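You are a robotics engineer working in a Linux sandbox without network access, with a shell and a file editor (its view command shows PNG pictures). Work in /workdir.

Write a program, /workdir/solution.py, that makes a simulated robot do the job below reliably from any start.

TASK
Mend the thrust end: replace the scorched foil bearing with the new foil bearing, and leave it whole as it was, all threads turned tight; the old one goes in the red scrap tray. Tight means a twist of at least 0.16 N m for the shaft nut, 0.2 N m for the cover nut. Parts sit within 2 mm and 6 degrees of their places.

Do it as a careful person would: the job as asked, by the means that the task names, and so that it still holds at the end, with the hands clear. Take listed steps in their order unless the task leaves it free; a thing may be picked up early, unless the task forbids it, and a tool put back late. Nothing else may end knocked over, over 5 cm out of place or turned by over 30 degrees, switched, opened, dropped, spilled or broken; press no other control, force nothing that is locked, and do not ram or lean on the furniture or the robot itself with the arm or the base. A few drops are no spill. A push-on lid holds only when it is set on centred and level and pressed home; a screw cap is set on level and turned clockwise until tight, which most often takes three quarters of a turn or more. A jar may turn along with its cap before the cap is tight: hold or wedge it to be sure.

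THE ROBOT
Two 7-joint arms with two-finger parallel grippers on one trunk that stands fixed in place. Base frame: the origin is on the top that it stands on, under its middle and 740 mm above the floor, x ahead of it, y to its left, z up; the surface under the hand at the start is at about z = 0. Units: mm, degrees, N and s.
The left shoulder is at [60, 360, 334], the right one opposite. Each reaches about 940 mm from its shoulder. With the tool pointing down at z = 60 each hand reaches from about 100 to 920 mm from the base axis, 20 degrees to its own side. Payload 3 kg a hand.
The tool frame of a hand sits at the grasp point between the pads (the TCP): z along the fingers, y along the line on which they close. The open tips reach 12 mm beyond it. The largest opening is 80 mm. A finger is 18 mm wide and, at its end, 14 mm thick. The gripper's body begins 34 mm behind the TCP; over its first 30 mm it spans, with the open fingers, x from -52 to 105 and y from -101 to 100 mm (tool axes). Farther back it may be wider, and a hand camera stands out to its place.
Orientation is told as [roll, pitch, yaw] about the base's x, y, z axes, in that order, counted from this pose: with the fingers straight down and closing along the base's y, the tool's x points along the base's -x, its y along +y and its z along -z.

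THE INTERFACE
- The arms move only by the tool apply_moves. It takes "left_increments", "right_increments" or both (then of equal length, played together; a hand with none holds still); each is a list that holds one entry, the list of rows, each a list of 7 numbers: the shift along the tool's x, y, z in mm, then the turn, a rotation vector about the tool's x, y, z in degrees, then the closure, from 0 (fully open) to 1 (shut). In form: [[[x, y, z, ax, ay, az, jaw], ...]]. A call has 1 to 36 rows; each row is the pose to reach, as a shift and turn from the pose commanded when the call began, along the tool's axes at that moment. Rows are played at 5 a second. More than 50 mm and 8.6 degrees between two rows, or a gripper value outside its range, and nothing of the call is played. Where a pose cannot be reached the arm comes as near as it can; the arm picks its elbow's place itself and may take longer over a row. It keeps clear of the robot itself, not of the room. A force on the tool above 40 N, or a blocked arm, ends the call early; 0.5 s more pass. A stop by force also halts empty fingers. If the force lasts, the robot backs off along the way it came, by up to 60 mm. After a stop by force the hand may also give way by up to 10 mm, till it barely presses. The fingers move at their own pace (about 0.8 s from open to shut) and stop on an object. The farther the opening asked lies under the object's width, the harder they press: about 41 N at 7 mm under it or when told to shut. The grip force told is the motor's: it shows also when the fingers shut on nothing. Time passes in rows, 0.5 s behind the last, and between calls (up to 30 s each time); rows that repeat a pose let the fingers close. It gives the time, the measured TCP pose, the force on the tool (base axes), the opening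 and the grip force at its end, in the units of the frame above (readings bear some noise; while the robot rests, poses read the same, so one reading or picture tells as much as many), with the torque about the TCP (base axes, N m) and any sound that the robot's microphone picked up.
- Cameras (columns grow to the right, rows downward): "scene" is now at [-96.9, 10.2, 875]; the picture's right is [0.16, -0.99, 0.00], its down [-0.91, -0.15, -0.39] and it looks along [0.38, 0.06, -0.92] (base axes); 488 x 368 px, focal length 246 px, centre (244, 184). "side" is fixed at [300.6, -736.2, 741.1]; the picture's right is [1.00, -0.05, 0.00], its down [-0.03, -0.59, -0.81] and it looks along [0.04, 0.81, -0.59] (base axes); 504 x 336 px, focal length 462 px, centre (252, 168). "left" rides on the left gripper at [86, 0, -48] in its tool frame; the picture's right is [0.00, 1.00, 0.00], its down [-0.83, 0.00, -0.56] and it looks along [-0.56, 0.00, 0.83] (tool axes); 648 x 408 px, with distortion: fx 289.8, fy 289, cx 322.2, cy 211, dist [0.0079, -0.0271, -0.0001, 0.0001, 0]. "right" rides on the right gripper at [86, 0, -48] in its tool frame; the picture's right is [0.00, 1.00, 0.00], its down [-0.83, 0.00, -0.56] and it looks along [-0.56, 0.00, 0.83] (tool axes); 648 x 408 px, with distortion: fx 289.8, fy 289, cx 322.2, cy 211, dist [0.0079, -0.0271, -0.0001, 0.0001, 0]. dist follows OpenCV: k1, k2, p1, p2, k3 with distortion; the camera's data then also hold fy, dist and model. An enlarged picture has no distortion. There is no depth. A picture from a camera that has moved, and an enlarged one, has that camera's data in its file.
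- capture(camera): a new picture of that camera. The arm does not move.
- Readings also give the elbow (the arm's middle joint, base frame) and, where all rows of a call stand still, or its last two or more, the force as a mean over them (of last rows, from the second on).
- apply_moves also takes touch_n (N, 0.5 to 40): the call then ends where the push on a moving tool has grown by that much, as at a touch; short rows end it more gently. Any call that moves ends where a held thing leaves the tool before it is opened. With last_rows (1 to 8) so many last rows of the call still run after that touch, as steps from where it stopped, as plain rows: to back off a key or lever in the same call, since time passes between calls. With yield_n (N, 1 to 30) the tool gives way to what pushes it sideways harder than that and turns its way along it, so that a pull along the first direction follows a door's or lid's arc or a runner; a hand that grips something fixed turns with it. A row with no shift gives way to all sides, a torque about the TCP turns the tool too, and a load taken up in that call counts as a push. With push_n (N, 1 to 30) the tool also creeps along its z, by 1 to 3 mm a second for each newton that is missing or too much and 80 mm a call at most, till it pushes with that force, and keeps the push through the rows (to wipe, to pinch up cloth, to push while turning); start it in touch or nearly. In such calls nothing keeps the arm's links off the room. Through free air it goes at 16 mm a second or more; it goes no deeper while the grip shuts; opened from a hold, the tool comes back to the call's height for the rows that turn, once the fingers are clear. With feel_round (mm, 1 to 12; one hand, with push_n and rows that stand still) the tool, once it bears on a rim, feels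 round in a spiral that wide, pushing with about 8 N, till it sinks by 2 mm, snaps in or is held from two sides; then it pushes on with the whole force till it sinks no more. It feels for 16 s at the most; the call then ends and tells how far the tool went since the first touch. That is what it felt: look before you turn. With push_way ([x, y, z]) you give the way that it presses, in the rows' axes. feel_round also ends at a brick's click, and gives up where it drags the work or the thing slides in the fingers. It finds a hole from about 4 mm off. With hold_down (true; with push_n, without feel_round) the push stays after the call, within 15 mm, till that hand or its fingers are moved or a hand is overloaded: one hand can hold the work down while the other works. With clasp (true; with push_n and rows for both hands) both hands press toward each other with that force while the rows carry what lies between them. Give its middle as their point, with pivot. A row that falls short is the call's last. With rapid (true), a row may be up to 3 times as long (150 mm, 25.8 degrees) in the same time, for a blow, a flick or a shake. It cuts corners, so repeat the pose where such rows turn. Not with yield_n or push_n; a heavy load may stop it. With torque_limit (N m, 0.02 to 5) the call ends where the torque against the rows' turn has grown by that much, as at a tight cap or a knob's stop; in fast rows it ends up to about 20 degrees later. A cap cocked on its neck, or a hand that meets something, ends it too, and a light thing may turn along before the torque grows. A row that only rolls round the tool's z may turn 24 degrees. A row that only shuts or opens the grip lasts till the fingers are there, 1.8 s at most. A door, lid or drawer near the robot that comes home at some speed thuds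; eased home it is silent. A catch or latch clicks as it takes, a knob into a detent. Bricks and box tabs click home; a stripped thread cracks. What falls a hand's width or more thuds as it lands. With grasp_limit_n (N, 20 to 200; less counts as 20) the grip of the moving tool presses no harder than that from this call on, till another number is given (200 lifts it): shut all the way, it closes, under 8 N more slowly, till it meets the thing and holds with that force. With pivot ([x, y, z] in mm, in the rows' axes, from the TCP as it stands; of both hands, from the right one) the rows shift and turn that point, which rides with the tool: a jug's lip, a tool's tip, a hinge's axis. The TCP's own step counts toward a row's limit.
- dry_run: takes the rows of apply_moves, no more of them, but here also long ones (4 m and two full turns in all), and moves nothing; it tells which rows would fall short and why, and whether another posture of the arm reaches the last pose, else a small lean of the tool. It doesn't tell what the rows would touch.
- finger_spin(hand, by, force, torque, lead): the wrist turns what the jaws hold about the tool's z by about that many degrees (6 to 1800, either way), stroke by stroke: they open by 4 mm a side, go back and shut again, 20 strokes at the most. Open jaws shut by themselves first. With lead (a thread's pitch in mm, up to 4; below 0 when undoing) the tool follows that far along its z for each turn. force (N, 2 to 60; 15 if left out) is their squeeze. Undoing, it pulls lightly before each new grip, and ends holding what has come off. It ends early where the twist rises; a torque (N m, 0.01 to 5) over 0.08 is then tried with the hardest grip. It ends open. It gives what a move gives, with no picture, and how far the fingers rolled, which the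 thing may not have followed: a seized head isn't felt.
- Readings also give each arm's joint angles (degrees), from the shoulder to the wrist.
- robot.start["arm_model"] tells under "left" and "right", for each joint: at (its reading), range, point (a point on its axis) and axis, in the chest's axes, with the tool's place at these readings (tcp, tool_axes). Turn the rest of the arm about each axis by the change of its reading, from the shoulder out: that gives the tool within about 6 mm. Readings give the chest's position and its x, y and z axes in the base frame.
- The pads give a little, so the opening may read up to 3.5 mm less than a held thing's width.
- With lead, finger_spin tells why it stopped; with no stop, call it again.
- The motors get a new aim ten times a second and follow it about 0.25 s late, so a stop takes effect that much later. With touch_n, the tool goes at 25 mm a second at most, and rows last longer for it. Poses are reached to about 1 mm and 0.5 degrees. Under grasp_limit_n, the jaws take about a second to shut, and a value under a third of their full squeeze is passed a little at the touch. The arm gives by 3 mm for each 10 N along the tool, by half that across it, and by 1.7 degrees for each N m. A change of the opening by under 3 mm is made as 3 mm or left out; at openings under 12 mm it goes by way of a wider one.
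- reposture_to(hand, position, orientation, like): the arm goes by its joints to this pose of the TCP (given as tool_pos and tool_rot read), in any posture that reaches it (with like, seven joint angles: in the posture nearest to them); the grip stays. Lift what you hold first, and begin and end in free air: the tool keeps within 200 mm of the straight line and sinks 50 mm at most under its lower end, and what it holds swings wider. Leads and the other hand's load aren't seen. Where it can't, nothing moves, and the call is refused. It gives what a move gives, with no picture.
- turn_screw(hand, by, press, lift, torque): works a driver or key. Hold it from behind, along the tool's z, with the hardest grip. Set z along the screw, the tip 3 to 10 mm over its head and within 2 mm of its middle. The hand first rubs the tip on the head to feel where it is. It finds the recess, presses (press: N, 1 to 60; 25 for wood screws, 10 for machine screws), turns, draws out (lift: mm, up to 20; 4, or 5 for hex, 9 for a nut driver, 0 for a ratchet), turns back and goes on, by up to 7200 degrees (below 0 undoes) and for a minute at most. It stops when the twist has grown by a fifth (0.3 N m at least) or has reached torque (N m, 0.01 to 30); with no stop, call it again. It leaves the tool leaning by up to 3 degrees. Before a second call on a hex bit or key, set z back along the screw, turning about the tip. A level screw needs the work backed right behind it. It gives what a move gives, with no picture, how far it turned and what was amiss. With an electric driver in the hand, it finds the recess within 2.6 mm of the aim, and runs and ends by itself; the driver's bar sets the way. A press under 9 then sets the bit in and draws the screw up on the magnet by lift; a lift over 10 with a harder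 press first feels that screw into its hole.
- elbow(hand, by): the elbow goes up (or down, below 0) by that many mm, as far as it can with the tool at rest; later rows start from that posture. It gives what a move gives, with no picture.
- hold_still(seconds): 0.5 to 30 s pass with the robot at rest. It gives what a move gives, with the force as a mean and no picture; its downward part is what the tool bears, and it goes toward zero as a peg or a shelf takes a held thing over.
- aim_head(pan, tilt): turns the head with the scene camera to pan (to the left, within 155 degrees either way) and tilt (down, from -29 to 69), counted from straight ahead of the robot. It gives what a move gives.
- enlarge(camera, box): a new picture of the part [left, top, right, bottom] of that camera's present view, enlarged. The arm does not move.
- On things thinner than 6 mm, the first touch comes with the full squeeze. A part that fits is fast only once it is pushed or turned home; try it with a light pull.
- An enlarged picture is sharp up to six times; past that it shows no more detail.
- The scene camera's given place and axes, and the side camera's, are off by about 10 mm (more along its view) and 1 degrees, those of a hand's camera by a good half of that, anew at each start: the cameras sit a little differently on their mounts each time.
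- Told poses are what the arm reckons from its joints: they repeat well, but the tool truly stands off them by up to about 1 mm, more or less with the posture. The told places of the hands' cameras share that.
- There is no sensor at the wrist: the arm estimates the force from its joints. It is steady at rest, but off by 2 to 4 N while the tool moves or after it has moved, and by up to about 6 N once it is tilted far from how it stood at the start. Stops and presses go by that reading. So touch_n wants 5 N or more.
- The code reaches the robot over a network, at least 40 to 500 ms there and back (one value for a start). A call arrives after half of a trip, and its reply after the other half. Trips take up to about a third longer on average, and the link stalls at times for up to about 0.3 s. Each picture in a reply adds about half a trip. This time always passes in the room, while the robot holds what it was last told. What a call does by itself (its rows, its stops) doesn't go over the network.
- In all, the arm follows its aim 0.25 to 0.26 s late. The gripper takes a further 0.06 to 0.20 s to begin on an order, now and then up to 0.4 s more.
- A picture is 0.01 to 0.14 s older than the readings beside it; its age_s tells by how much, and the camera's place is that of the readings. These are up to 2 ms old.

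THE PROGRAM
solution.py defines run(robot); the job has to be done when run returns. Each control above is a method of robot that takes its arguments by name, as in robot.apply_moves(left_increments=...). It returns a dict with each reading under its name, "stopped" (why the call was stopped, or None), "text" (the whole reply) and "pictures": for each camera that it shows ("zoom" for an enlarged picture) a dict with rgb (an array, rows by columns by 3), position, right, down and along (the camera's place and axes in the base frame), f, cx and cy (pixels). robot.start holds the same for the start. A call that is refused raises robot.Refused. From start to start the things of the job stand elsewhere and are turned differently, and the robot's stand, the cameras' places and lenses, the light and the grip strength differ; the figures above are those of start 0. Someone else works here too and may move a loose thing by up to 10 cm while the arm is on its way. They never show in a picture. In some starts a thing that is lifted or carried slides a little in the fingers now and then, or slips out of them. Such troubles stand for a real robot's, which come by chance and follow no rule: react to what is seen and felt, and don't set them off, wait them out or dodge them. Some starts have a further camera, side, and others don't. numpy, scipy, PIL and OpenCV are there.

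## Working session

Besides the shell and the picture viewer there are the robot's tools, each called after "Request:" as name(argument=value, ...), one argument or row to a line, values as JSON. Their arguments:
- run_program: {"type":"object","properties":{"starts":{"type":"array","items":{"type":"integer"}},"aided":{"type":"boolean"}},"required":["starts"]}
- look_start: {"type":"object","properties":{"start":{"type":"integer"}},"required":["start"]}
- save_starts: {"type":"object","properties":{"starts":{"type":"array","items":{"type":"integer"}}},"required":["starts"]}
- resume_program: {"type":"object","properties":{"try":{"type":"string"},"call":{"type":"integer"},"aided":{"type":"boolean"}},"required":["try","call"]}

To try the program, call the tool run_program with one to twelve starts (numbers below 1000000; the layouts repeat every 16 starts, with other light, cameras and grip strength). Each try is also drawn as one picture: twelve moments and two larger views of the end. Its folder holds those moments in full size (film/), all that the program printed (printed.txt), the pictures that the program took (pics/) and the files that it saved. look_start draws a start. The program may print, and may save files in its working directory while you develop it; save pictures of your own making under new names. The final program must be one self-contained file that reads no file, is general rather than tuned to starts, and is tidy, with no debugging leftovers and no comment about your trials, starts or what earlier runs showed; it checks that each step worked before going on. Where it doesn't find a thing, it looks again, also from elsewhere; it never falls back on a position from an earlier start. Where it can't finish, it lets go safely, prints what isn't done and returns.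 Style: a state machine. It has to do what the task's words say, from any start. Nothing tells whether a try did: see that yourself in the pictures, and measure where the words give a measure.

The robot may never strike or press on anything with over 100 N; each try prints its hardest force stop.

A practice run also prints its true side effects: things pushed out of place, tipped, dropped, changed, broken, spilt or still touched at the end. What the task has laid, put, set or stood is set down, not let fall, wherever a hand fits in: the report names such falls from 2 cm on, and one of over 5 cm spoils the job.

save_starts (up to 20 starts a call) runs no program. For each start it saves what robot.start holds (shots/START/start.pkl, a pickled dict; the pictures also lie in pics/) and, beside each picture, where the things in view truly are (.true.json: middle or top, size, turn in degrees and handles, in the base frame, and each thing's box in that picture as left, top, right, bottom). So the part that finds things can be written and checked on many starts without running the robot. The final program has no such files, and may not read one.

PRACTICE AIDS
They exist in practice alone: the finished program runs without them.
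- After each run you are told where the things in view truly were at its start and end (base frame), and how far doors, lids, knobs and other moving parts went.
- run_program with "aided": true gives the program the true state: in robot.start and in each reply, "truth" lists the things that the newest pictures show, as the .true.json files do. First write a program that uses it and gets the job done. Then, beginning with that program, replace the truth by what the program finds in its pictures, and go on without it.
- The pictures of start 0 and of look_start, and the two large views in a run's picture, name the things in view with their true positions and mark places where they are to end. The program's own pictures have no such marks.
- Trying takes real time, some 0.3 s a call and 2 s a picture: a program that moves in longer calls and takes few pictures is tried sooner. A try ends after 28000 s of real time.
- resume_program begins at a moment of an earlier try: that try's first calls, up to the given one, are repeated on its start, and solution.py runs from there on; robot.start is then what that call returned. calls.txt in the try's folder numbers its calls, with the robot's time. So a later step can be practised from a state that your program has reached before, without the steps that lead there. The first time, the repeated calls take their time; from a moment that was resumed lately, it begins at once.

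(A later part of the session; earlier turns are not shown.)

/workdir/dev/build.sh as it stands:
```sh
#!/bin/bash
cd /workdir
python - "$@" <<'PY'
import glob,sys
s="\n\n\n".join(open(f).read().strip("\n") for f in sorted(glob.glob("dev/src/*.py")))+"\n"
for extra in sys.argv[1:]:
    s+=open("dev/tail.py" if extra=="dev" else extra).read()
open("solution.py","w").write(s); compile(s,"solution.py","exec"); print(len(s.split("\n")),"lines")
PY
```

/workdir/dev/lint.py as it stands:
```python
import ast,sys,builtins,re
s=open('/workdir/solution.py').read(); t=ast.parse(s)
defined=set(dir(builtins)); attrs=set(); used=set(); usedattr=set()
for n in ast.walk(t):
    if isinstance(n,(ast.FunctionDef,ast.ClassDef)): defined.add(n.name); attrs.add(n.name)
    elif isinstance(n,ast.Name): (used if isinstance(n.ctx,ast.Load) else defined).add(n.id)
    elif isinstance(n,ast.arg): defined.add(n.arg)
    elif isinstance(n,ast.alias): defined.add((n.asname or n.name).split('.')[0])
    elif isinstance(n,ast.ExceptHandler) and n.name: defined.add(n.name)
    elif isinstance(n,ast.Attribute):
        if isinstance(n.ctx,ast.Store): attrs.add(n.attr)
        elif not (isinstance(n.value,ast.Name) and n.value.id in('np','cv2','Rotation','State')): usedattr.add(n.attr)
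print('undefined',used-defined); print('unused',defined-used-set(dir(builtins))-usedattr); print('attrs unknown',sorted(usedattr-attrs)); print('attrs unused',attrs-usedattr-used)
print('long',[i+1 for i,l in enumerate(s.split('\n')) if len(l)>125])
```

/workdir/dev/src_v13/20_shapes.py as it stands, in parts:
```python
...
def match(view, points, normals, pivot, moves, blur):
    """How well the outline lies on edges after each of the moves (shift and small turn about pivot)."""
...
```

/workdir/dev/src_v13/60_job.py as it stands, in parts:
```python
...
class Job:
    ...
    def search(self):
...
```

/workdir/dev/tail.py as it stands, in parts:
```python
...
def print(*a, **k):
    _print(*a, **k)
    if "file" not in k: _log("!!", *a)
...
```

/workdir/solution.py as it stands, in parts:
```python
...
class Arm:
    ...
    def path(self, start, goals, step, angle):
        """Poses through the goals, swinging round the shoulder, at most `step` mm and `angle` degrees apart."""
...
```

```bash
cd /workdir; cp solution.py dev/solution_037.py; ls runs/037_start141 | head; head -5 runs/037_start141/calls.txt; grep -niE "force|stop|reach|left the" runs/037_start141/calls.txt | cut -c1-220 | head -40
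```

```text
calls.txt
film
film.png
pics
printed.txt
solution.py
1 6.4 s apply_moves
2 6.8 s dry_run
3 11.2 s apply_moves
4 11.6 s capture
5 12.1 s dry_run
```

View /workdir/runs/037_start141/film.png

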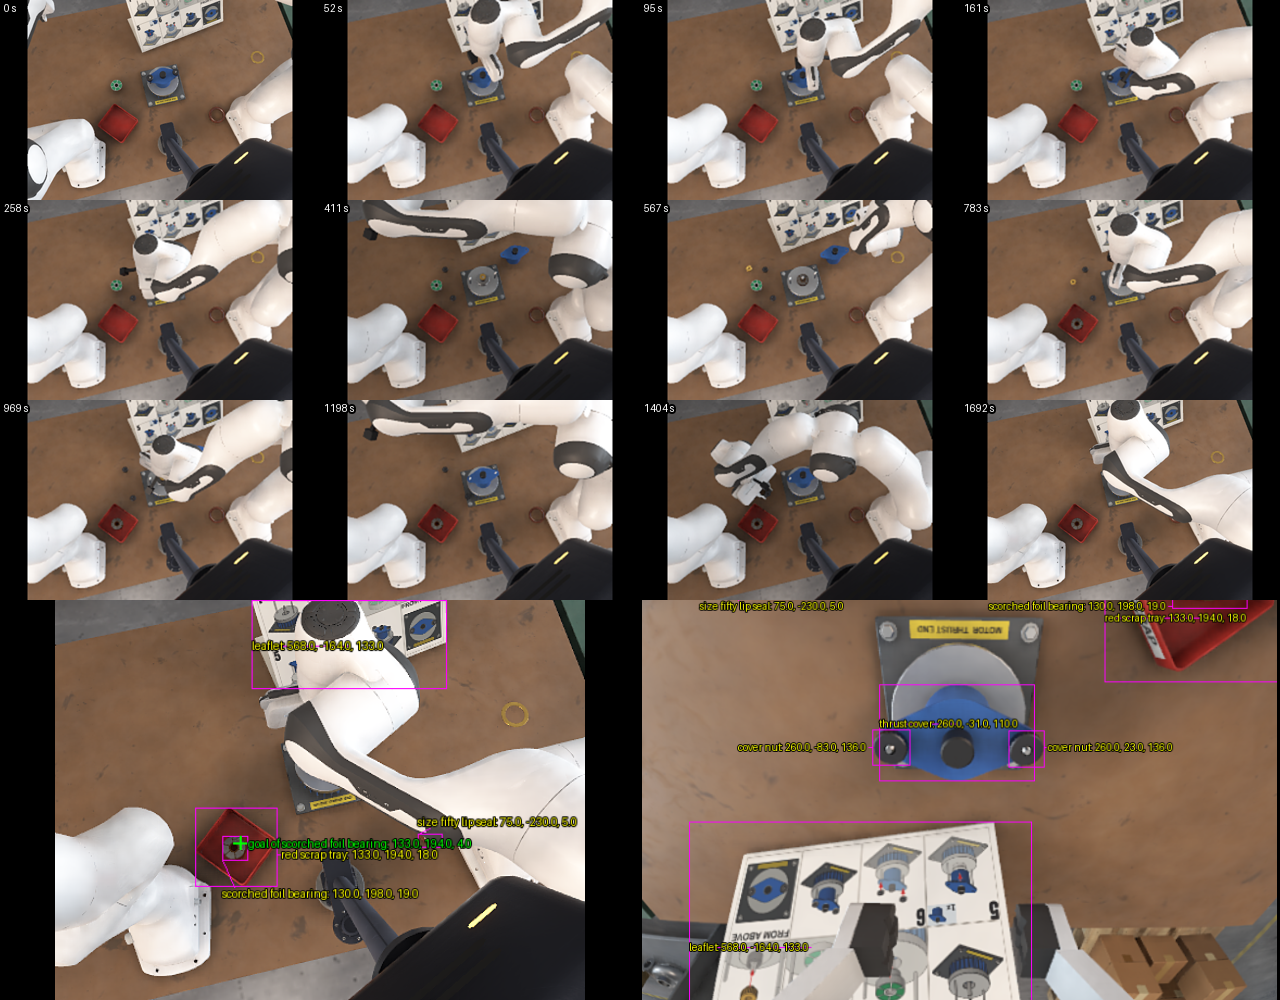

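```bash
cd /workdir; dev/build.sh dev
```

```text
1928 lines
```

Request:
run_program(
  starts=[141,138],
  aided=true,
)

```text
start 141: the program ran to its end; ended at 1581 s after 727 calls; force stops 0; side effects: none; picture: runs/038_start141/film.png
truly, at the start (base frame, mm): new foil bearing middle [298.0, 170.0, 15.0], turned -23.0 degrees; thrust cover middle [260.0, -30.0, 110.0], turned -90.0 degrees; cover nut middle [260.0, 23.0, 135.0], turned -90.0 degrees; cover nut middle [260.0, -83.0, 135.0], turned -90.0 degrees; thrust scrap top [133.0, 194.0, 4.0], turned 42.0 degrees; leaflet middle [568.0, -164.0, 133.0], turned -80.0 degrees
truly, at the end (base frame, mm): new foil bearing middle [260.0, -30.0, 69.0], turned -42.0 degrees; thrust cover middle [261.0, -30.0, 110.0], turned -90.0 degrees; cover nut middle [260.0, 23.0, 136.0], turned 170.0 degrees; cover nut middle [260.0, -83.0, 135.0], turned 25.0 degrees; scorched foil bearing middle [129.0, 198.0, 19.0], turned -61.0 degrees; thrust scrap top [133.0, 194.0, 4.0], turned 42.0 degrees; red scrap tray middle [133.0, 194.0, 18.0], turned 42.0 degrees; leaflet middle [568.0, -164.0, 133.0], turned -80.0 degrees; size fifty lip seal middle [75.0, -230.0, 5.0], turned -79.0 degrees
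stow (left cover nut): the held thing left the tool
fetch (new bearing): it is not where it was
fetch (runner): the held thing left the tool
the shaft nut holds 0.16 N m
the right cover nut holds 0.2 N m
the left cover nut holds 0.2 N m
The bearing is replaced and the thrust end is whole.
t 1580.4 real 1753 calls 727

start 138: the program ran to its end; ended at 1146 s after 549 calls; force stops 1, the hardest at 40 N; side effects: none; picture: runs/038_start138/film.png
truly, at the start (base frame, mm): new foil bearing middle [178.0, 190.0, 15.0], turned -164.0 degrees; thrust cover middle [310.0, 20.0, 110.0], turned -90.0 degrees; cover nut middle [310.0, 73.0, 135.0], turned -90.0 degrees; cover nut middle [310.0, -33.0, 135.0], turned -90.0 degrees; thrust scrap top [300.0, 340.0, 4.0], turned -90.0 degrees; leaflet middle [535.0, 120.0, 133.0], turned -94.0 degrees
truly, at the end (base frame, mm): new foil bearing middle [310.0, 20.0, 69.0], turned 179.0 degrees; thrust cover middle [309.0, 20.0, 110.0], turned -90.0 degrees; cover nut middle [310.0, 73.0, 136.0], turned 2.0 degrees; cover nut middle [310.0, -33.0, 136.0], turned 17.0 degrees; scorched foil bearing middle [298.0, 341.0, 19.0], turned 0.0 degrees; thrust scrap top [300.0, 340.0, 4.0], turned -90.0 degrees; leaflet middle [535.0, 120.0, 133.0], turned -94.0 degrees; size fifty lip seal middle [125.0, -180.0, 5.0], turned -79.0 degrees; red scrap tray middle [300.0, 340.0, 18.0], turned -90.0 degrees
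fetch (runner): it is not where it was
the shaft nut holds 0.16 N m
the right cover nut holds 0.2 N m
the left cover nut holds 0.2 N m
The bearing is replaced and the thrust end is whole.
t 1145.9 real 1316 calls 549
```

```bash
cd /workdir; cp dev/solution_037.py solution.py; python3 - <<'EOF'
import glob,json,os,numpy as np
d='runs/037_start141'
calls=[l.split() for l in open(d+'/calls.txt')]
pics=sorted((x for x in glob.glob(d+'/pics/*.png') if not os.path.basename(x).startswith('000')),key=lambda x:int(os.path.basename(x).split('_')[0]))
k=0; line=''
for n,t,_,name in calls:
    if name in('capture','enlarge'):
        p=pics[k]; k+=1
        if 1090<float(t)<1480:
            j=json.load(open(p[:-4]+'.json')); print(line,'|',t,os.path.basename(p),np.round(j['position']),np.round(j['along'],2))
        line=''
    else: line+={'apply_moves':'m','dry_run':'d','hold_still':'H','reposture_to':'R'}[name]
EOF
```

```text
mmmmdmHmdmdmRdm | 1100.8 570_zoom.png [325.  28. 206.] [-0.52  0.22 -0.83]
dm | 1106.3 573_zoom.png [266. 146. 206.] [-0.13 -0.55 -0.83]
m | 1117.2 575_zoom.png [ 186. -125.  253.] [ 0.49  0.27 -0.83]
m | 1123.2 577_zoom.png [ 345. -101.  252.] [-0.55  0.11 -0.83]
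dm | 1129.8 580_zoom.png [ 195. -139.  301.] [ 0.43  0.36 -0.83]
dm | 1135.3 583_zoom.png [ 326. -139.  301.] [-0.43  0.36 -0.83]
dmm | 1151.7 588_right.png [ 399. -434.  449.] [ 0.   -0.56 -0.83]
dmm | 1158.1 592_right.png [ 334. -301.  468.] [ 0.56  0.   -0.83]
dmm | 1164.8 596_right.png [ 435. -385.  467.] [-0.1   0.55 -0.83]
dmm | 1170.9 600_right.png [646. -40. 446.] [-0.56 -0.01 -0.83]
dmm | 1175.9 604_right.png [505.  75. 467.] [-0.55 -0.1  -0.83]
dmm | 1181.9 608_right.png [423. 125. 447.] [-0.28  0.48 -0.83]
dmm | 1190.2 612_right.png [319. 260. 468.] [ 0.4  -0.4  -0.83]
dm | 1201.5 616_zoom.png [156.  91. 181.] [ 0.47 -0.3  -0.83]
dm | 1207.0 619_zoom.png [195. -34. 223.] [ 0.22  0.52 -0.83]
dmmHmdmdm | 1232.8 629_zoom.png [149.  91. 180.] [ 0.48 -0.3  -0.82]
dm | 1238.4 632_zoom.png [190. -35. 224.] [ 0.21  0.52 -0.83]
dmmHmdmdm | 1266.7 643_zoom.png [149.  90. 181.] [ 0.48 -0.3  -0.83]
dm | 1272.2 646_zoom.png [189. -34. 224.] [ 0.21  0.52 -0.83]
dddmmHmdmdm | 1298.1 658_zoom.png [148.  90. 180.] [ 0.49 -0.3  -0.82]
dm | 1303.6 661_zoom.png [190. -34. 224.] [ 0.21  0.52 -0.83]
ddddmm | 1319.1 668_zoom.png [231.  38. 252.] [ 0.22 -0.16 -0.96]
mm | 1322.4 671_zoom.png [232.  38. 192.] [ 0.22 -0.16 -0.96]
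mmmmdddddm | 1344.7 683_right.png [431. 272.  66.] [-0.78 -0.45 -0.43]
dmmmmmdm | 1361.8 692_zoom.png [418. 183. 172.] [-0.51  0.24 -0.83]
dm | 1367.2 695_zoom.png [364. 303. 173.] [-0.15 -0.54 -0.83]
dmm | 1379.4 699_zoom.png [257. 178. 149.] [ 0.62  0.33 -0.72]
mm | 1382.9 702_zoom.png [256. 179.  89.] [ 0.62  0.32 -0.72]
mmmmdddm | 1400.1 711_right.png [239. 119. 160.] [-0.21 -0.18 -0.96]
dmmmmmdm | 1418.8 721_zoom.png [331.  98. 172.] [-0.53  0.2  -0.82]
dm | 1424.4 724_zoom.png [268. 213. 173.] [-0.11 -0.55 -0.83]
dmm | 1434.0 728_zoom.png [319.  78. 153.] [-0.4   0.39 -0.83]
mm | 1437.5 731_zoom.png [318.  77.  93.] [-0.4   0.4  -0.83]
mmmmdm | 1450.8 738_zoom.png [ 315. -151.  225.] [-0.36  0.44 -0.83]
mmm | 1458.0 742_zoom.png [ 314. -151.  197.] [-0.35  0.44 -0.83]
mddmmm | 1471.5 749_zoom.png [291.  -4. 196.] [-0.2  -0.52 -0.83]
```

```bash
cd /workdir; grep -c "^!!.*out of reach" runs/0{29,32,33,34,35,36,38}_*/log.txt | grep -v ":0"; for f in $(grep -l "^!! fetch.*out of reach" runs/0{32,33,34,35,36,38}_*/log.txt); do echo "## $f"; grep -B7 "^!! fetch.*out of reach" $f | grep -vE "truth|err " | cut -c1-330; done | head -70; grep -h "out of reach" runs/0{28,37}_*/printed.txt | sort | uniq -c
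```

```text
runs/029_start84/log.txt:8
runs/033_start108/log.txt:4
runs/035_start14/log.txt:1
runs/035_start2/log.txt:1
## runs/035_start14/log.txt
577 t=1148.3 r n=28  p [425.0, -157.0, 107.8] [0.1, -30.0, 15.7] F [0.0, -1.4, -1.2] Tz 0.18 w 33.7 g 0.0  q [96, 29, -70, 164, -36, -30, 57]
578 enlarge {'camera': 'right', 'box': [184, 20, 463, 196]}
      fit COVER_NUT [ 427.17 -156.66   15.  ] yaw -179.2 tilt 180.0 score 0.46 moved [-0.42 -0.19  0.  ] g1 0.1s span [14, 14, 0, 0, 0, 0]
579 t=1150.4 r n=4  p [425.7, -157.0, 70.1] [0.0, -29.9, 15.7] F [-0.9, -1.0, -0.9] Tz 0.18 w 33.7 g 0.0 ['right hand out of reach, approached as far as the arm can: row 3 (row 3: joint 6 at its end (1 is at the shoulder); short by 22.0 mm and 0.0 degrees)'] q [60, 24, -25, 164, 3, -33, 20]
!! fetch (left cover nut): out of reach
      1 fetch (new bearing): out of reach
      3 fetch (right cover nut): out of reach
```

```bash
cd /workdir; for f in runs/0{32,33,34,35,36,38}_*/log.txt; do awk -v f=$f '/^==/{st=$0} /stopped|force on the tool|above 40|limit/{ if ($0 ~ /[Ff]orce/ && $0 !~ /touch \(|torque_limit/) print f, "|", st, "|", $0}' $f; done | cut -c1-420 | head -40
```

```text
runs/032_start100/log.txt | == STOW right cover nut t 156.3 real 183 | 79 t=168.7 r n=26 {'touch_n': 8} p [220.0, 141.0, 14.3] [0.0, -0.2, 89.7] F [-0.7, 1.3, 1.1] Tz 0.24 w 24.9 g 47.8 ["stopped in row 21 (right hand): the force on the tool changed by as much as was asked; the commanded pose now lies on the row's line, as far along as the tool got"] q [108, 38, -31, 126, 46, 27, -50]
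runs/032_start100/log.txt | == STOW left cover nut t 254.5 real 284 | 122 t=264.9 r n=22 {'touch_n': 8} p [229.3, -99.2, 21.2] [0.2, 0.1, 90.1] F [0.0, 0.7, 2.2] Tz 0.12 w 24.2 g 47.8 ["stopped in row 10 (right hand): the force on the tool changed by as much as was asked; the commanded pose now lies on the row's line, as far along as the tool got"] q [58, 16, 4, 167, 17, -3, -46]
runs/032_start100/log.txt | == STOW cover t 280.0 real 309 | 137 t=289.5 r n=22 {'touch_n': 8} p [340.0, -180.2, 73.8] [0.1, -0.1, 90.1] F [0.6, 0.8, 0.2] Tz 0.17 w 26.0 g 47.5 ["stopped in row 15 (right hand): the force on the tool changed by as much as was asked; the commanded pose now lies on the row's line, as far along as the tool got"] q [64, 4, -29, 167, 11, 10, -65]
runs/032_start100/log.txt | == STOW shaft nut t 422.5 real 426 | 210 t=432.2 r n=22 {'touch_n': 8} p [150.4, 140.0, 13.7] [0.0, -0.2, 169.9] F [0.8, 0.6, 1.2] Tz 0.13 w 24.9 g 48.1 ["stopped in row 15 (right hand): the force on the tool changed by as much as was asked; the commanded pose now lies on the row's line, as far along as the tool got"] q [46, 36, 28, 130, -43, 24, -60]
runs/032_start100/log.txt | == STOW runner t 447.5 real 449 | 225 t=458.4 r n=22 {'touch_n': 8} p [411.1, -340.2, 20.8] [0.1, 0.1, 90.2] F [-1.5, -0.2, 0.6] Tz 0.09 w 23.1 g 48.4 ["stopped in row 17 (right hand): the force on the tool changed by as much as was asked; the commanded pose now lies on the row's line, as far along as the tool got"] q [-2, 18, 1, 161, -18, 2, -74]
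runs/032_start100/log.txt | == SCRAP scorched bearing t 480.3 real 478 | 242 t=491.1 r n=22 {'touch_n': 8} p [324.8, 203.7, 34.4] [0.0, 0.1, 120.0] F [0.3, -0.3, -0.5] Tz 0.13 w 49.5 g 47.7 ["stopped in row 18 (right hand): the force on the tool changed by as much as was asked; the commanded pose now lies on the row's line, as far along as the tool got"] q [37, 44, 28, 108, -34, 37, -34]
runs/032_start100/log.txt | == SEAT new bearing t 508.1 real 506 | 261 t=523.3 r n=18 {'touch_n': 8} p [310.4, 20.3, 97.1] [-0.1, 0.0, 130.1] F [1.0, 0.4, -1.9] Tz -0.01 w 49.3 g 47.8 ["stopped in row 7 (right hand): the force on the tool changed by as much as was asked; the commanded pose now lies on the row's line, as far along as the tool got"] q [14, 15, 38, 145, -23, 24, -57]
runs/032_start100/log.txt | == SEAT new bearing t 508.1 real 506 | 263 t=528.6 r n=28 {'touch_n': 14} p [310.0, 19.9, 84.3] [0.0, 0.1, 130.4] F [-2.0, -2.0, 1.0] Tz 0.37 w 48.6 g 45.5 ["stopped in row 22 (right hand): the force on the tool changed by as much as was asked; the commanded pose now lies on the row's line, as far along as the tool got"] q [16, 18, 36, 145, -27, 23, -54]
runs/032_start100/log.txt | == SEAT new bearing t 508.1 real 506 | 264 t=530.0 r n=5 {'touch_n': 8} p [310.0, 19.9, 84.3] [0.1, 0.1, 130.3] F [-0.8, -0.5, -0.2] Tz 0.22 w 48.6 g 46.0 ["stopped in row 3 (right hand): the force on the tool changed by as much as was asked; the commanded pose now lies on the row's line, as far along as the tool got"] q [16, 18, 36, 145, -27, 23, -54]
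runs/032_start100/log.txt | == SEAT runner t 548.0 real 544 | 282 t=562.0 r n=33 {'touch_n': 8} p [310.1, 19.9, 105.0] [0.1, 0.0, 129.8] F [-0.9, -0.2, 2.4] Tz 0.09 w 23.3 g 48.4 ["stopped in row 31 (right hand): the force on the tool changed by as much as was asked; the commanded pose now lies on the row's line, as far along as the tool got"] q [10, 15, 44, 145, -24, 26, -56]
runs/032_start100/log.txt | == SEAT shaft nut t 611.0 real 591 | 320 t=618.9 r n=13 {'touch_n': 8} p [310.3, 20.0, 127.2] [0.2, -0.2, 131.7] F [-1.5, 0.2, 1.0] Tz 0.15 w 24.6 g 48.0 ["stopped in row 9 (right hand): the force on the tool changed by as much as was asked; the commanded pose now lies on the row's line, as far along as the tool got"] q [11, 10, 44, 146, -13, 28, -66]
runs/032_start100/log.txt | == SEAT cover t 719.4 real 684 | 371 t=731.7 r n=28 {'touch_n': 8} p [310.5, 19.8, 143.6] [0.2, 0.1, 89.8] F [-0.8, 1.0, -0.8] Tz 0.15 w 26.0 g 47.7 ["stopped in row 26 (right hand): the force on the tool changed by as much as was asked; the commanded pose now lies on the row's line, as far along as the tool got"] q [-40, -30, 101, 143, 47, 42, -66]
runs/032_start100/log.txt | == SEAT right cover nut t 757.4 real 712 | 392 t=766.7 r n=17 {'touch_n': 8} p [309.8, -33.0, 148.4] [0.1, -0.1, 127.6] F [0.1, 1.5, 1.9] Tz 0.17 w 25.1 g 47.8 ["stopped in row 14 (right hand): the force on the tool changed by as much as was asked; the commanded pose now lies on the row's line, as far along as the tool got"] q [21, -3, 32, 154, 4, 29, -78]
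runs/032_start100/log.txt | == SEAT left cover nut t 867.5 real 819 | 443 t=877.5 r n=17 {'touch_n': 8} p [310.4, 72.7, 150.9] [0.2, 0.1, 135.0] F [-1.7, 0.5, 2.4] Tz 0.14 w 24.6 g 48.1 ["stopped in row 15 (right hand): the force on the tool changed by as much as was asked; the commanded pose now lies on the row's line, as far along as the tool got"] q [8, 15, 51, 137, -20, 36, -61]
runs/032_start101/log.txt | == STOW right cover nut t 179.1 real 192 | 82 t=190.0 r n=22 {'touch_n': 8} p [320.6, 179.9, 15.5] [-0.1, -0.1, -129.9] F [-0.3, -1.0, 2.8] Tz -0.12 w 24.8 g 47.5 ["stopped in row 15 (right hand): the force on the tool changed by as much as was asked; the commanded pose now lies on the row's line, as far along as the tool got"] q [46, 41, 17, 113, -23, 29, -151]
runs/032_start101/log.txt | == STOW left cover nut t 279.9 real 292 | 122 t=294.9 r n=22 {'touch_n': 8} p [180.2, 101.1, 14.5] [0.0, 0.1, 9.8] F [0.4, -0.9, -0.4] Tz -0.05 w 24.8 g 47.8 ["stopped in row 17 (right hand): the force on the tool changed by as much as was asked; the commanded pose now lies on the row's line, as far along as the tool got"] q [70, 28, 4, 139, -7, 14, 71]
runs/032_start101/log.txt | == STOW cover t 313.2 real 323 | 140 t=328.6 r n=22 {'touch_n': 8} p [500.6, -449.5, 88.3] [0.0, 0.3, 80.1] F [0.1, -0.4, -1.4] Tz 0.0 w 25.1 g 47.9 ["stopped in row 6 (right hand): the force on the tool changed by as much as was asked; the commanded pose now lies on the row's line, as far along as the tool got"] q [18, 14, -27, 146, 17, 22, -104]
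runs/032_start101/log.txt | == STOW shaft nut t 467.2 real 449 | 212 t=479.4 r n=22 {'touch_n': 8} p [270.5, -120.4, 13.7] [0.0, 0.0, 109.9] F [0.1, -0.8, 2.7] Tz 0.01 w 24.8 g 47.8 ["stopped in row 16 (right hand): the force on the tool changed by as much as was asked; the commanded pose now lies on the row's line, as far along as the tool got"] q [48, 18, -1, 166, -4, -4, -58]
runs/032_start101/log.txt | == STOW runner t 497.2 real 476 | 227 t=508.4 r n=22 {'touch_n': 8} p [400.7, 210.6, 20.9] [0.0, 0.0, 110.0] F [0.1, -1.1, -0.1] Tz 0.0 w 23.4 g 47.7 ["stopped in row 17 (right hand): the force on the tool changed by as much as was asked; the commanded pose now lies on the row's line, as far along as the tool got"] q [55, 47, 5, 98, -6, 36, -47]
runs/032_start101/log.txt | == SCRAP scorched bearing t 532.0 real 504 | 244 t=548.0 r n=22 {'touch_n': 8} p [298.6, 339.1, 33.9] [0.1, 0.1, 140.2] F [0.6, -1.0, -2.0] Tz -0.04 w 49.5 g 47.9 ["stopped in row 18 (right hand): the force on the tool changed by as much as was asked; the commanded pose now lies on the row's line, as far along as the tool got"] q [40, 70, 47, 72, -53, 60, -46]
runs/032_start101/log.txt | == SEAT new bearing t 568.3 real 536 | 263 t=586.8 r n=18 {'touch_n': 8} p [309.8, 19.6, 84.9] [0.0, -0.1, 129.8] F [0.3, -0.7, -2.0] Tz -0.05 w 48.8 g 48.0 ["stopped in row 15 (right hand): the force on the tool changed by as much as was asked; the commanded pose now lies on the row's line, as far along as the tool got"] q [-12, 32, 61, 142, -54, 34, -35]
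runs/032_start101/log.txt | == SEAT runner t 621.3 real 577 | 284 t=635.2 r n=32 {'touch_n': 8} p [309.8, 20.1, 104.7] [-0.1, -0.1, 50.1] F [-0.5, -1.0, 2.3] Tz 0.0 w 23.4 g 48.2 ["stopped in row 31 (right hand): the force on the tool changed by as much as was asked; the commanded pose now lies on the row's line, as far along as the tool got"] q [31, 11, 24, 146, -12, 24, 15]
runs/032_start101/log.txt | == SEAT shaft nut t 654.9 real 606 | 302 t=664.8 r n=13 {'touch_n': 8} p [309.9, 19.8, 126.5] [0.1, 0.1, 131.9] F [0.0, -1.8, 2.1] Tz 0.01 w 24.8 g 48.3 ["stopped in row 9 (right hand): the force on the tool changed by as much as was asked; the commanded pose now lies on the row's line, as far along as the tool got"] q [26, 8, 29, 146, -8, 27, -69]
runs/032_start101/log.txt | == SEAT cover t 774.8 real 703 | 353 t=791.5 r n=28 {'touch_n': 8} p [309.3, 19.7, 142.7] [0.0, 0.0, 89.8] F [0.3, -0.7, -1.0] Tz -0.04 w 26.1 g 48.4 ["stopped in row 27 (right hand): the force on the tool changed by as much as was asked; the commanded pose now lies on the row's line, as far along as the tool got"] q [-48, -16, 108, 145, 28, 33, -53]
runs/032_start101/log.txt | == SEAT right cover nut t 823.1 real 738 | 374 t=834.5 r n=17 {'touch_n': 8} p [309.4, -32.3, 149.1] [-0.2, 0.0, 127.7] F [-0.4, -1.7, 1.3] Tz 0.04 w 24.8 g 48.0 ["stopped in row 15 (right hand): the force on the tool changed by as much as was asked; the commanded pose now lies on the row's line, as far along as the tool got"] q [29, -3, 24, 154, 2, 28, -77]
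runs/032_start101/log.txt | == SEAT left cover nut t 946.9 real 860 | 425 t=958.3 r n=17 {'touch_n': 8} p [310.2, 72.8, 150.5] [-0.2, 0.0, 135.1] F [1.1, -0.5, -0.5] Tz 0.06 w 24.8 g 48.1 ["stopped in row 14 (right hand): the force on the tool changed by as much as was asked; the commanded pose now lies on the row's line, as far along as the tool got"] q [17, 12, 42, 137, -15, 34, -64]
runs/032_start102/log.txt | == STOW right cover nut t 169.8 real 188 | 82 t=181.2 r n=22 {'touch_n': 8} p [259.9, 119.9, 14.1] [-0.1, 0.0, -130.0] F [-0.1, 0.7, 1.0] Tz -0.02 w 24.8 g 48.3 ["stopped in row 16 (right hand): the force on the tool changed by as much as was asked; the commanded pose now lies on the row's line, as far along as the tool got"] q [82, 32, -12, 130, 20, 19, -177]
runs/032_start102/log.txt | == STOW left cover nut t 273.8 real 286 | 125 t=284.1 r n=22 {'touch_n': 8} p [189.9, 129.9, 14.4] [0.1, 0.2, 159.8] F [0.0, 0.1, 2.4] Tz -0.09 w 24.8 g 48.3 ["stopped in row 16 (right hand): the force on the tool changed by as much as was asked; the commanded pose now lies on the row's line, as far along as the tool got"] q [60, 31, 12, 132, -20, 18, -70]
runs/032_start102/log.txt | == STOW cover t 301.2 real 313 | 140 t=311.7 r n=22 {'touch_n': 8} p [400.0, 190.1, 72.4] [0.1, 0.1, 90.1] F [0.8, 0.6, -2.4] Tz -0.12 w 25.9 g 48.0 ["stopped in row 17 (right hand): the force on the tool changed by as much as was asked; the commanded pose now lies on the row's line, as far along as the tool got"] q [49, 38, 10, 104, -10, 38, -26]
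runs/032_start102/log.txt | == STOW shaft nut t 448.6 real 434 | 213 t=458.9 r n=22 {'touch_n': 8} p [119.9, 140.3, 13.8] [0.0, 0.1, 170.2] F [-0.9, -0.3, 1.1] Tz -0.14 w 24.8 g 47.7 ["stopped in row 17 (right hand): the force on the tool changed by as much as was asked; the commanded pose now lies on the row's line, as far along as the tool got"] q [64, 32, 15, 133, -26, 18, -68]
runs/032_start102/log.txt | == STOW runner t 475.3 real 459 | 228 t=488.5 r n=22 {'touch_n': 8} p [410.6, -459.7, 19.8] [0.0, -0.1, 80.0] F [0.5, 0.1, 1.2] Tz -0.07 w 23.7 g 48.2 ["stopped in row 17 (right hand): the force on the tool changed by as much as was asked; the commanded pose now lies on the row's line, as far along as the tool got"] q [-7, 19, -4, 158, 23, 3, -113]
runs/032_start102/log.txt | == SCRAP scorched bearing t 512.3 real 491 | 248 t=527.1 r n=22 {'touch_n': 8} p [251.4, 290.9, 33.2] [0.0, -0.2, 149.8] F [1.7, 1.8, -3.1] Tz -0.12 w 49.6 g 48.2 ["stopped in row 19 (right hand): the force on the tool changed by as much as was asked; the commanded pose now lies on the row's line, as far along as the tool got"] q [45, 54, 34, 93, -39, 45, -54]
runs/032_start102/log.txt | == SEAT new bearing t 545.9 real 525 | 268 t=564.4 r n=18 {'touch_n': 8} p [260.5, -30.3, 84.8] [0.1, 0.0, 130.2] F [-0.3, -0.8, -2.8] Tz -0.08 w 49.2 g 47.5 ["stopped in row 15 (right hand): the force on the tool changed by as much as was asked; the commanded pose now lies on the row's line, as far along as the tool got"] q [4, 10, 48, 157, -26, 18, -53]
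runs/032_start102/log.txt | == SEAT runner t 590.8 real 566 | 289 t=606.9 r n=32 {'touch_n': 8} p [260.4, -30.0, 104.7] [-0.1, 0.0, 49.8] F [-0.8, 0.1, 0.6] Tz -0.08 w 23.3 g 48.0 ["stopped in row 31 (right hand): the force on the tool changed by as much as was asked; the commanded pose now lies on the row's line, as far along as the tool got"] q [32, 2, 26, 159, -3, 19, 11]
runs/032_start102/log.txt | == SEAT shaft nut t 741.2 real 682 | 367 t=750.2 r n=13 {'touch_n': 8} p [260.5, -30.5, 126.8] [0.0, 0.1, 133.7] F [1.9, -0.3, 0.7] Tz -0.06 w 24.4 g 48.3 ["stopped in row 9 (right hand): the force on the tool changed by as much as was asked; the commanded pose now lies on the row's line, as far along as the tool got"] q [102, -3, -45, 159, -6, 24, -71]
runs/032_start102/log.txt | == SEAT cover t 856.9 real 790 | 418 t=869.7 r n=28 {'touch_n': 8} p [259.8, -29.9, 143.5] [0.0, 0.2, 89.9] F [-0.5, 0.9, -1.3] Tz 0.0 w 25.9 g 48.0 ["stopped in row 27 (right hand): the force on the tool changed by as much as was asked; the commanded pose now lies on the row's line, as far along as the tool got"] q [45, -6, 14, 159, 3, 27, -33]
runs/032_start102/log.txt | == SEAT right cover nut t 887.8 real 818 | 436 t=897.7 r n=17 {'touch_n': 8} p [260.2, -83.1, 148.7] [0.2, 0.0, 129.4] F [-1.9, 0.4, 2.5] Tz 0.01 w 24.8 g 48.0 ["stopped in row 15 (right hand): the force on the tool changed by as much as was asked; the commanded pose now lies on the row's line, as far along as the tool got"] q [43, -14, 13, 166, 7, 27, -80]
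runs/032_start102/log.txt | == SEAT left cover nut t 999.2 real 926 | 487 t=1008.1 r n=17 {'touch_n': 8} p [260.6, 22.4, 149.0] [-0.2, -0.2, 137.5] F [-0.7, 1.4, -0.9] Tz -0.11 w 24.4 g 47.9 ["stopped in row 14 (right hand): the force on the tool changed by as much as was asked; the commanded pose now lies on the row's line, as far along as the tool got"] q [60, 0, 2, 151, 0, 29, -75]
runs/032_start103/log.txt | == STOW right cover nut t 176.4 real 189 | 82 t=188.4 r n=22 {'touch_n': 8} p [270.3, 120.5, 14.6] [0.1, 0.2, -130.0] F [-0.7, -1.2, 2.5] Tz 0.04 w 24.8 g 40.1 ["stopped in row 17 (right hand): the force on the tool changed by as much as was asked; the commanded pose now lies on the row's line, as far along as the tool got"] q [80, 33, -12, 129, 18, 20, -177]
runs/032_start103/log.txt | == STOW left cover nut t 283.1 real 286 | 125 t=294.2 r n=22 {'touch_n': 8} p [329.7, 160.4, 14.2] [0.1, 0.2, 149.9] F [0.3, -1.3, 0.5] Tz -0.11 w 24.8 g 40.4 ["stopped in row 17 (right hand): the force on the tool changed by as much as was asked; the commanded pose now lies on the row's line, as far along as the tool got"] q [53, 38, 9, 116, -13, 26, -78]
```

```bash
cd /workdir; python3 - <<'EOF'
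import glob,re
for f in sorted(glob.glob('runs/03[234568]_*/log.txt')):
    st=''; prev=''
    for l in open(f):
        if l.startswith('=='): st=' '.join(l.split()[1:4])
        if 'stopped in' in l and not re.search('as much as was asked|torque|left the tool|twist',l):
            g=re.match(r'(\d+) t=\S+ \w n=(\d+) (\{.*?\})? ?p (\[.*?\]) (\[.*?\]).*? w (\S+).*?stopped in (row \d+).*?: (.{0,70})',l)
            print(f[5:17],st,'|',*(g.groups() if g else [l[:150]]))
EOF
```

```text
032_start105 STOW right cover | 82 22 {'touch_n': 8} [469.9, 129.7, 15.6] [-0.1, 0.0, 9.9] 24.5 row 15 the force on the tool passed its limit at 40 N (the readings are from 
032_start106 SEAT new bearing | 267 5 {'touch_n': 8} [310.4, 19.5, 84.5] [0.0, 0.1, 124.2] 48.8 row 2 the force on the tool passed its limit at 40 N (the readings are from 
032_start90/ SEAT right cover | 647 2 {'push_n': 8, 'feel_round': 3} [310.1, -33.1, 148.4] [-0.3, -0.2, 127.6] 24.9 row 2 it sank and bears again, or is held from two sides; the commanded pose
032_start90/ SEAT left cover | 704 2 {'push_n': 8, 'feel_round': 3} [310.6, 72.6, 150.8] [-0.1, 0.1, 134.9] 24.6 row 2 it sank and bears again, or is held from two sides; the commanded pose
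032_start99/ SEAT new bearing | 295 28 {'touch_n': 14} [259.8, -30.7, 84.4] [0.0, -0.1, 135.8] 48.8 row 19 the force on the tool passed its limit at 40 N (the readings are from 
033_start107 SEAT left cover | 430 2 {'push_n': 8, 'feel_round': 3} [310.8, 172.1, 149.0] [0.0, 0.0, 140.2] 24.4 row 2 it sank and bears again, or is held from two sides; the commanded pose
033_start108 SEAT runner t | 310 2 None [260.6, -29.9, 104.5] [0.2, 0.1, 50.1] 39.9 row 1 the force on the tool passed its limit at 65 N (the readings are from 
033_start111 SEAT left cover | 570 2 {'push_n': 8, 'feel_round': 3} [310.2, 73.1, 148.2] [-0.2, -0.1, 134.8] 24.7 row 2 it sank and bears again, or is held from two sides; the commanded pose
033_start114 SEAT right cover | 374 2 {'push_n': 8, 'feel_round': 3} [260.5, -83.4, 148.9] [0.0, -0.3, 129.3] 25.0 row 2 it sank and bears again, or is held from two sides; the commanded pose
033_start115 SEAT new bearing | 257 28 {'touch_n': 14} [260.3, -30.4, 84.8] [0.0, 0.0, 135.3] 48.7 row 19 the force on the tool passed its limit at 40 N (the readings are from 
033_start115 SEAT new bearing | 258 6 {'touch_n': 8} [260.5, -30.3, 84.9] [0.0, 0.1, 135.2] 48.7 row 2 the force on the tool passed its limit at 40 N (the readings are from 
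033_start115 SEAT runner t | 279 33 {'touch_n': 8} [260.0, -29.9, 104.3] [0.0, -0.1, 50.0] 23.3 row 30 the force on the tool passed its limit at 40 N (the readings are from 
033_start118 TIGHTEN shaft nut | 389 15 None [260.0, -30.1, 118.7] [0.0, 0.1, -148.7] 25.2 row 5 the force on the tool passed its limit at 40 N (the readings are from 
034_start119 SEAT new bearing | 362 2 {'push_n': 8, 'feel_round': 3} [259.3, -30.0, 85.1] [-1.0, -0.9, 127.6] 48.8 row 2 the force on the tool passed its limit at 40 N (the readings are from 
034_start120 STOW new bearing | 387 2 None [520.9, -439.9, 29.3] [0.1, 50.2, -9.7] 61.8 row 1 the force on the tool passed its limit at 40 N (the readings are from 
034_start121 SEAT shaft nut | 364 2 {'push_n': 8, 'feel_round': 3} [309.3, -29.5, 127.2] [-0.2, 0.3, 127.3] 24.8 row 2 it sank and bears again, or is held from two sides; the commanded pose
034_start121 SEAT left cover | 493 2 {'push_n': 8, 'feel_round': 3} [309.9, 23.2, 148.5] [-0.1, 0.1, 131.7] 24.8 row 2 it sank and bears again, or is held from two sides; the commanded pose
034_start122 SEAT runner t | 367 2 {'push_n': 8, 'feel_round': 3} [310.1, 20.4, 105.4] [0.1, -0.4, 45.8] 23.2 row 2 it sank and bears again, or is held from two sides; the commanded pose
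034_start122 SEAT runner t | 373 5 None [310.4, 20.6, 102.8] [0.0, -0.6, 45.9] 40.2 row 1 the force on the tool passed its limit at 40 N (the readings are from 
034_start125 TIGHTEN right cover | 427 15 None [260.7, -82.9, 142.3] [-0.2, -0.4, -153.3] 24.8 row 5 the force on the tool passed its limit at 40 N (the readings are from 
034_start126 FETCH shaft nut | 293 4 None [410.5, -319.6, 68.5] [0.2, -0.2, -34.9] 34.6 row 4 the force on the tool passed its limit at 48 N (the readings are from 
034_start126 SEAT left cover | 576 2 {'push_n': 8, 'feel_round': 3} [309.6, 73.3, 148.2] [0.2, 0.1, 134.8] 24.8 row 2 it sank and bears again, or is held from two sides; the commanded pose
034_start127 SEAT left cover | 588 2 {'push_n': 8, 'feel_round': 3} [310.5, 72.7, 148.5] [0.1, -0.1, 135.2] 24.9 row 2 it sank and bears again, or is held from two sides; the commanded pose
034_start128 SEAT shaft nut | 360 2 {'push_n': 8, 'feel_round': 3} [259.6, -29.1, 126.3] [-0.1, -0.2, 133.5] 24.8 row 2 it sank and bears again, or is held from two sides; the commanded pose
035_start12/ TIGHTEN right cover | 417 15 None [260.2, -82.2, 142.1] [0.1, 0.1, 60.5] 24.8 row 11 the force on the tool passed its limit at 40 N (the readings are from 
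035_start14/ TIGHTEN left cover | 721 15 None [309.7, 73.7, 141.8] [-0.1, -0.3, 102.5] 24.8 row 9 the force on the tool passed its limit at 40 N (the readings are from 
035_start4/l SEAT left cover | 597 2 {'push_n': 8, 'feel_round': 3} [310.7, 72.4, 148.5] [0.0, -0.2, 135.2] 24.5 row 2 it sank and bears again, or is held from two sides; the commanded pose
035_start6/l SEAT right cover | 446 2 {'push_n': 8, 'feel_round': 3} [260.8, -83.7, 148.4] [-0.2, -0.1, 129.6] 24.8 row 2 it sank and bears again, or is held from two sides; the commanded pose
035_start7/l FETCH runner t | 294 2 None [370.9, -300.3, 20.2] [0.1, 0.0, 95.2] 23.4 row 1 the force on the tool passed its limit at 52 N (the readings are from 
035_start9/l SEAT left cover | 633 2 {'push_n': 8, 'feel_round': 3} [311.0, 22.0, 149.1] [0.1, -0.1, 132.1] 24.5 row 2 it sank and bears again, or is held from two sides; the commanded pose
036_start10/ SEAT right cover | 673 2 {'push_n': 8, 'feel_round': 3} [310.6, -33.7, 149.3] [0.1, -0.1, 127.3] 24.4 row 2 it sank and bears again, or is held from two sides; the commanded pose
036_start10/ SEAT left cover | 729 2 {'push_n': 8, 'feel_round': 3} [310.8, 71.7, 148.4] [-0.5, -0.2, 135.0] 24.8 row 2 it sank and bears again, or is held from two sides; the commanded pose
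038_start138 SEAT new bearing | 277 6 {'touch_n': 8} [310.0, 19.1, 84.4] [-0.1, -0.2, 55.8] 48.9 row 3 the force on the tool passed its limit at 40 N (the readings are from 
```

```bash
cd /workdir; md5sum solution.py runs/037_start141/solution.py; python3 dev/lint.py | grep -E "undefined|long"; grep -cE "truth|open\(|pickle|_log|development" solution.py; grep -c "holds 0" runs/037_*/printed.txt | tr '\n' ' '; echo; python3 - <<'EOF'
import cv2,glob,numpy as np
ims=[]
for d in sorted(glob.glob('/workdir/runs/037_start*')):
    im=cv2.imread(d+'/film.png'); im=cv2.resize(im[600:,640:],(440,275),interpolation=cv2.INTER_AREA)
    cv2.putText(im,d[-3:],(6,268),0,0.8,(0,0,255),2); ims.append(im)
cv2.imwrite('/workdir/pics/ends037.png',np.vstack([np.hstack(ims[i:i+4]) for i in (0,4,8)]))
EOF
```

```text
5ad4fb94ef83a657147870ef9ddf48ec  solution.py
5ad4fb94ef83a657147870ef9ddf48ec  runs/037_start141/solution.py
undefined set()
long []
0
runs/037_start131/printed.txt:3 runs/037_start132/printed.txt:3 runs/037_start133/printed.txt:3 runs/037_start134/printed.txt:3 runs/037_start135/printed.txt:3 runs/037_start136/printed.txt:3 runs/037_start137/printed.txt:3 runs/037_start138/printed.txt:3 runs/037_start139/printed.txt:3 runs/037_start140/printed.txt:3 runs/037_start141/printed.txt:3 runs/037_start142/printed.txt:3 
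```

View /workdir/pics/ends037.png

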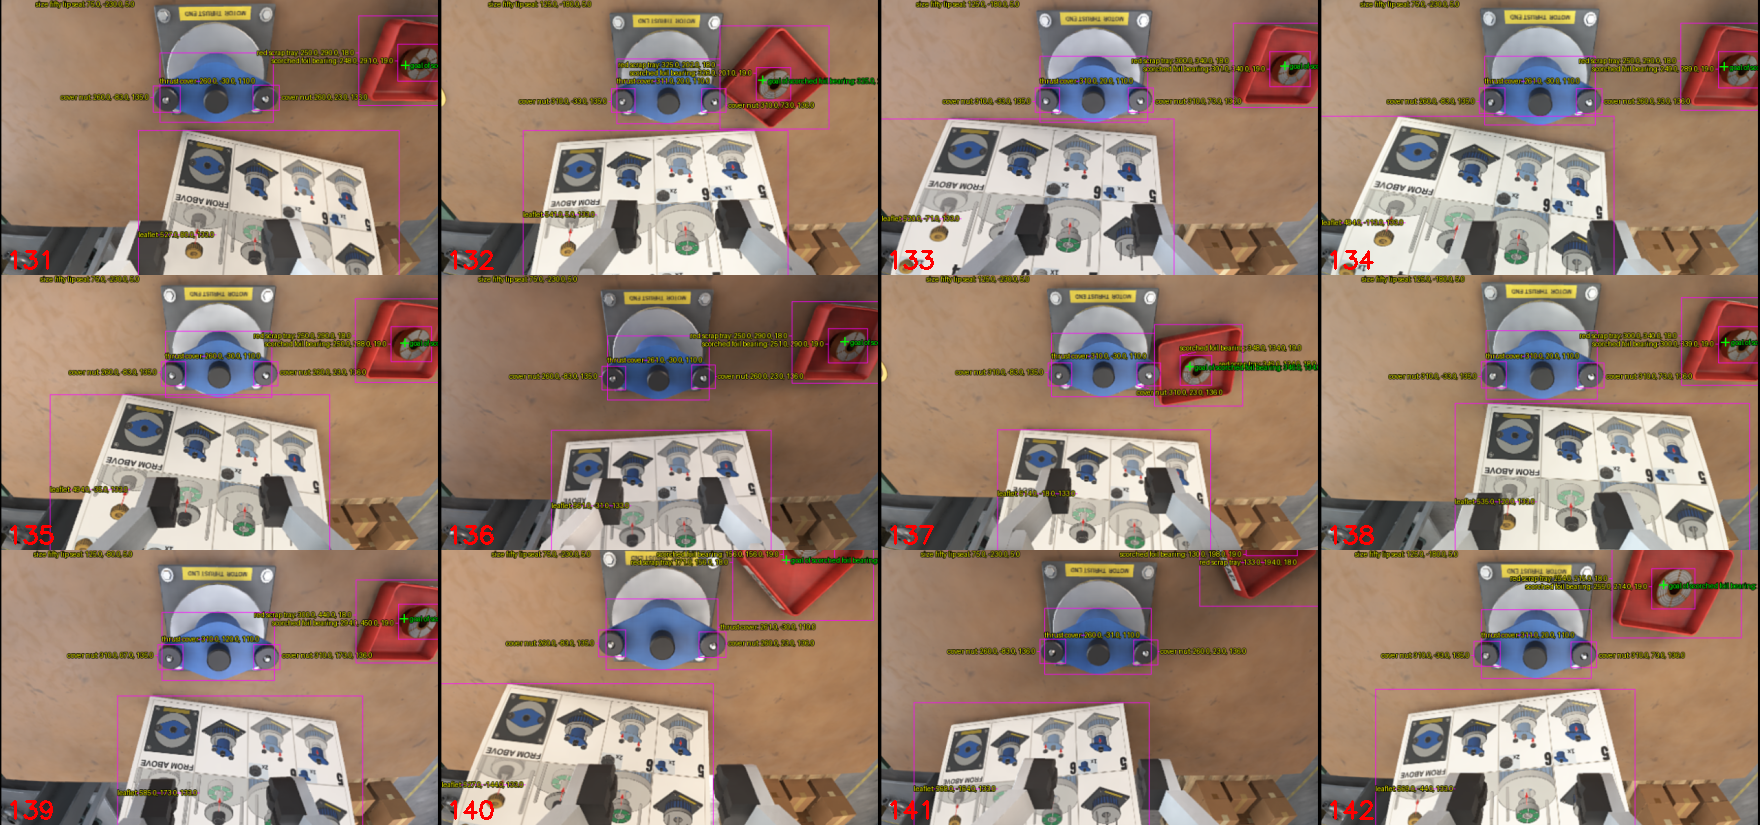

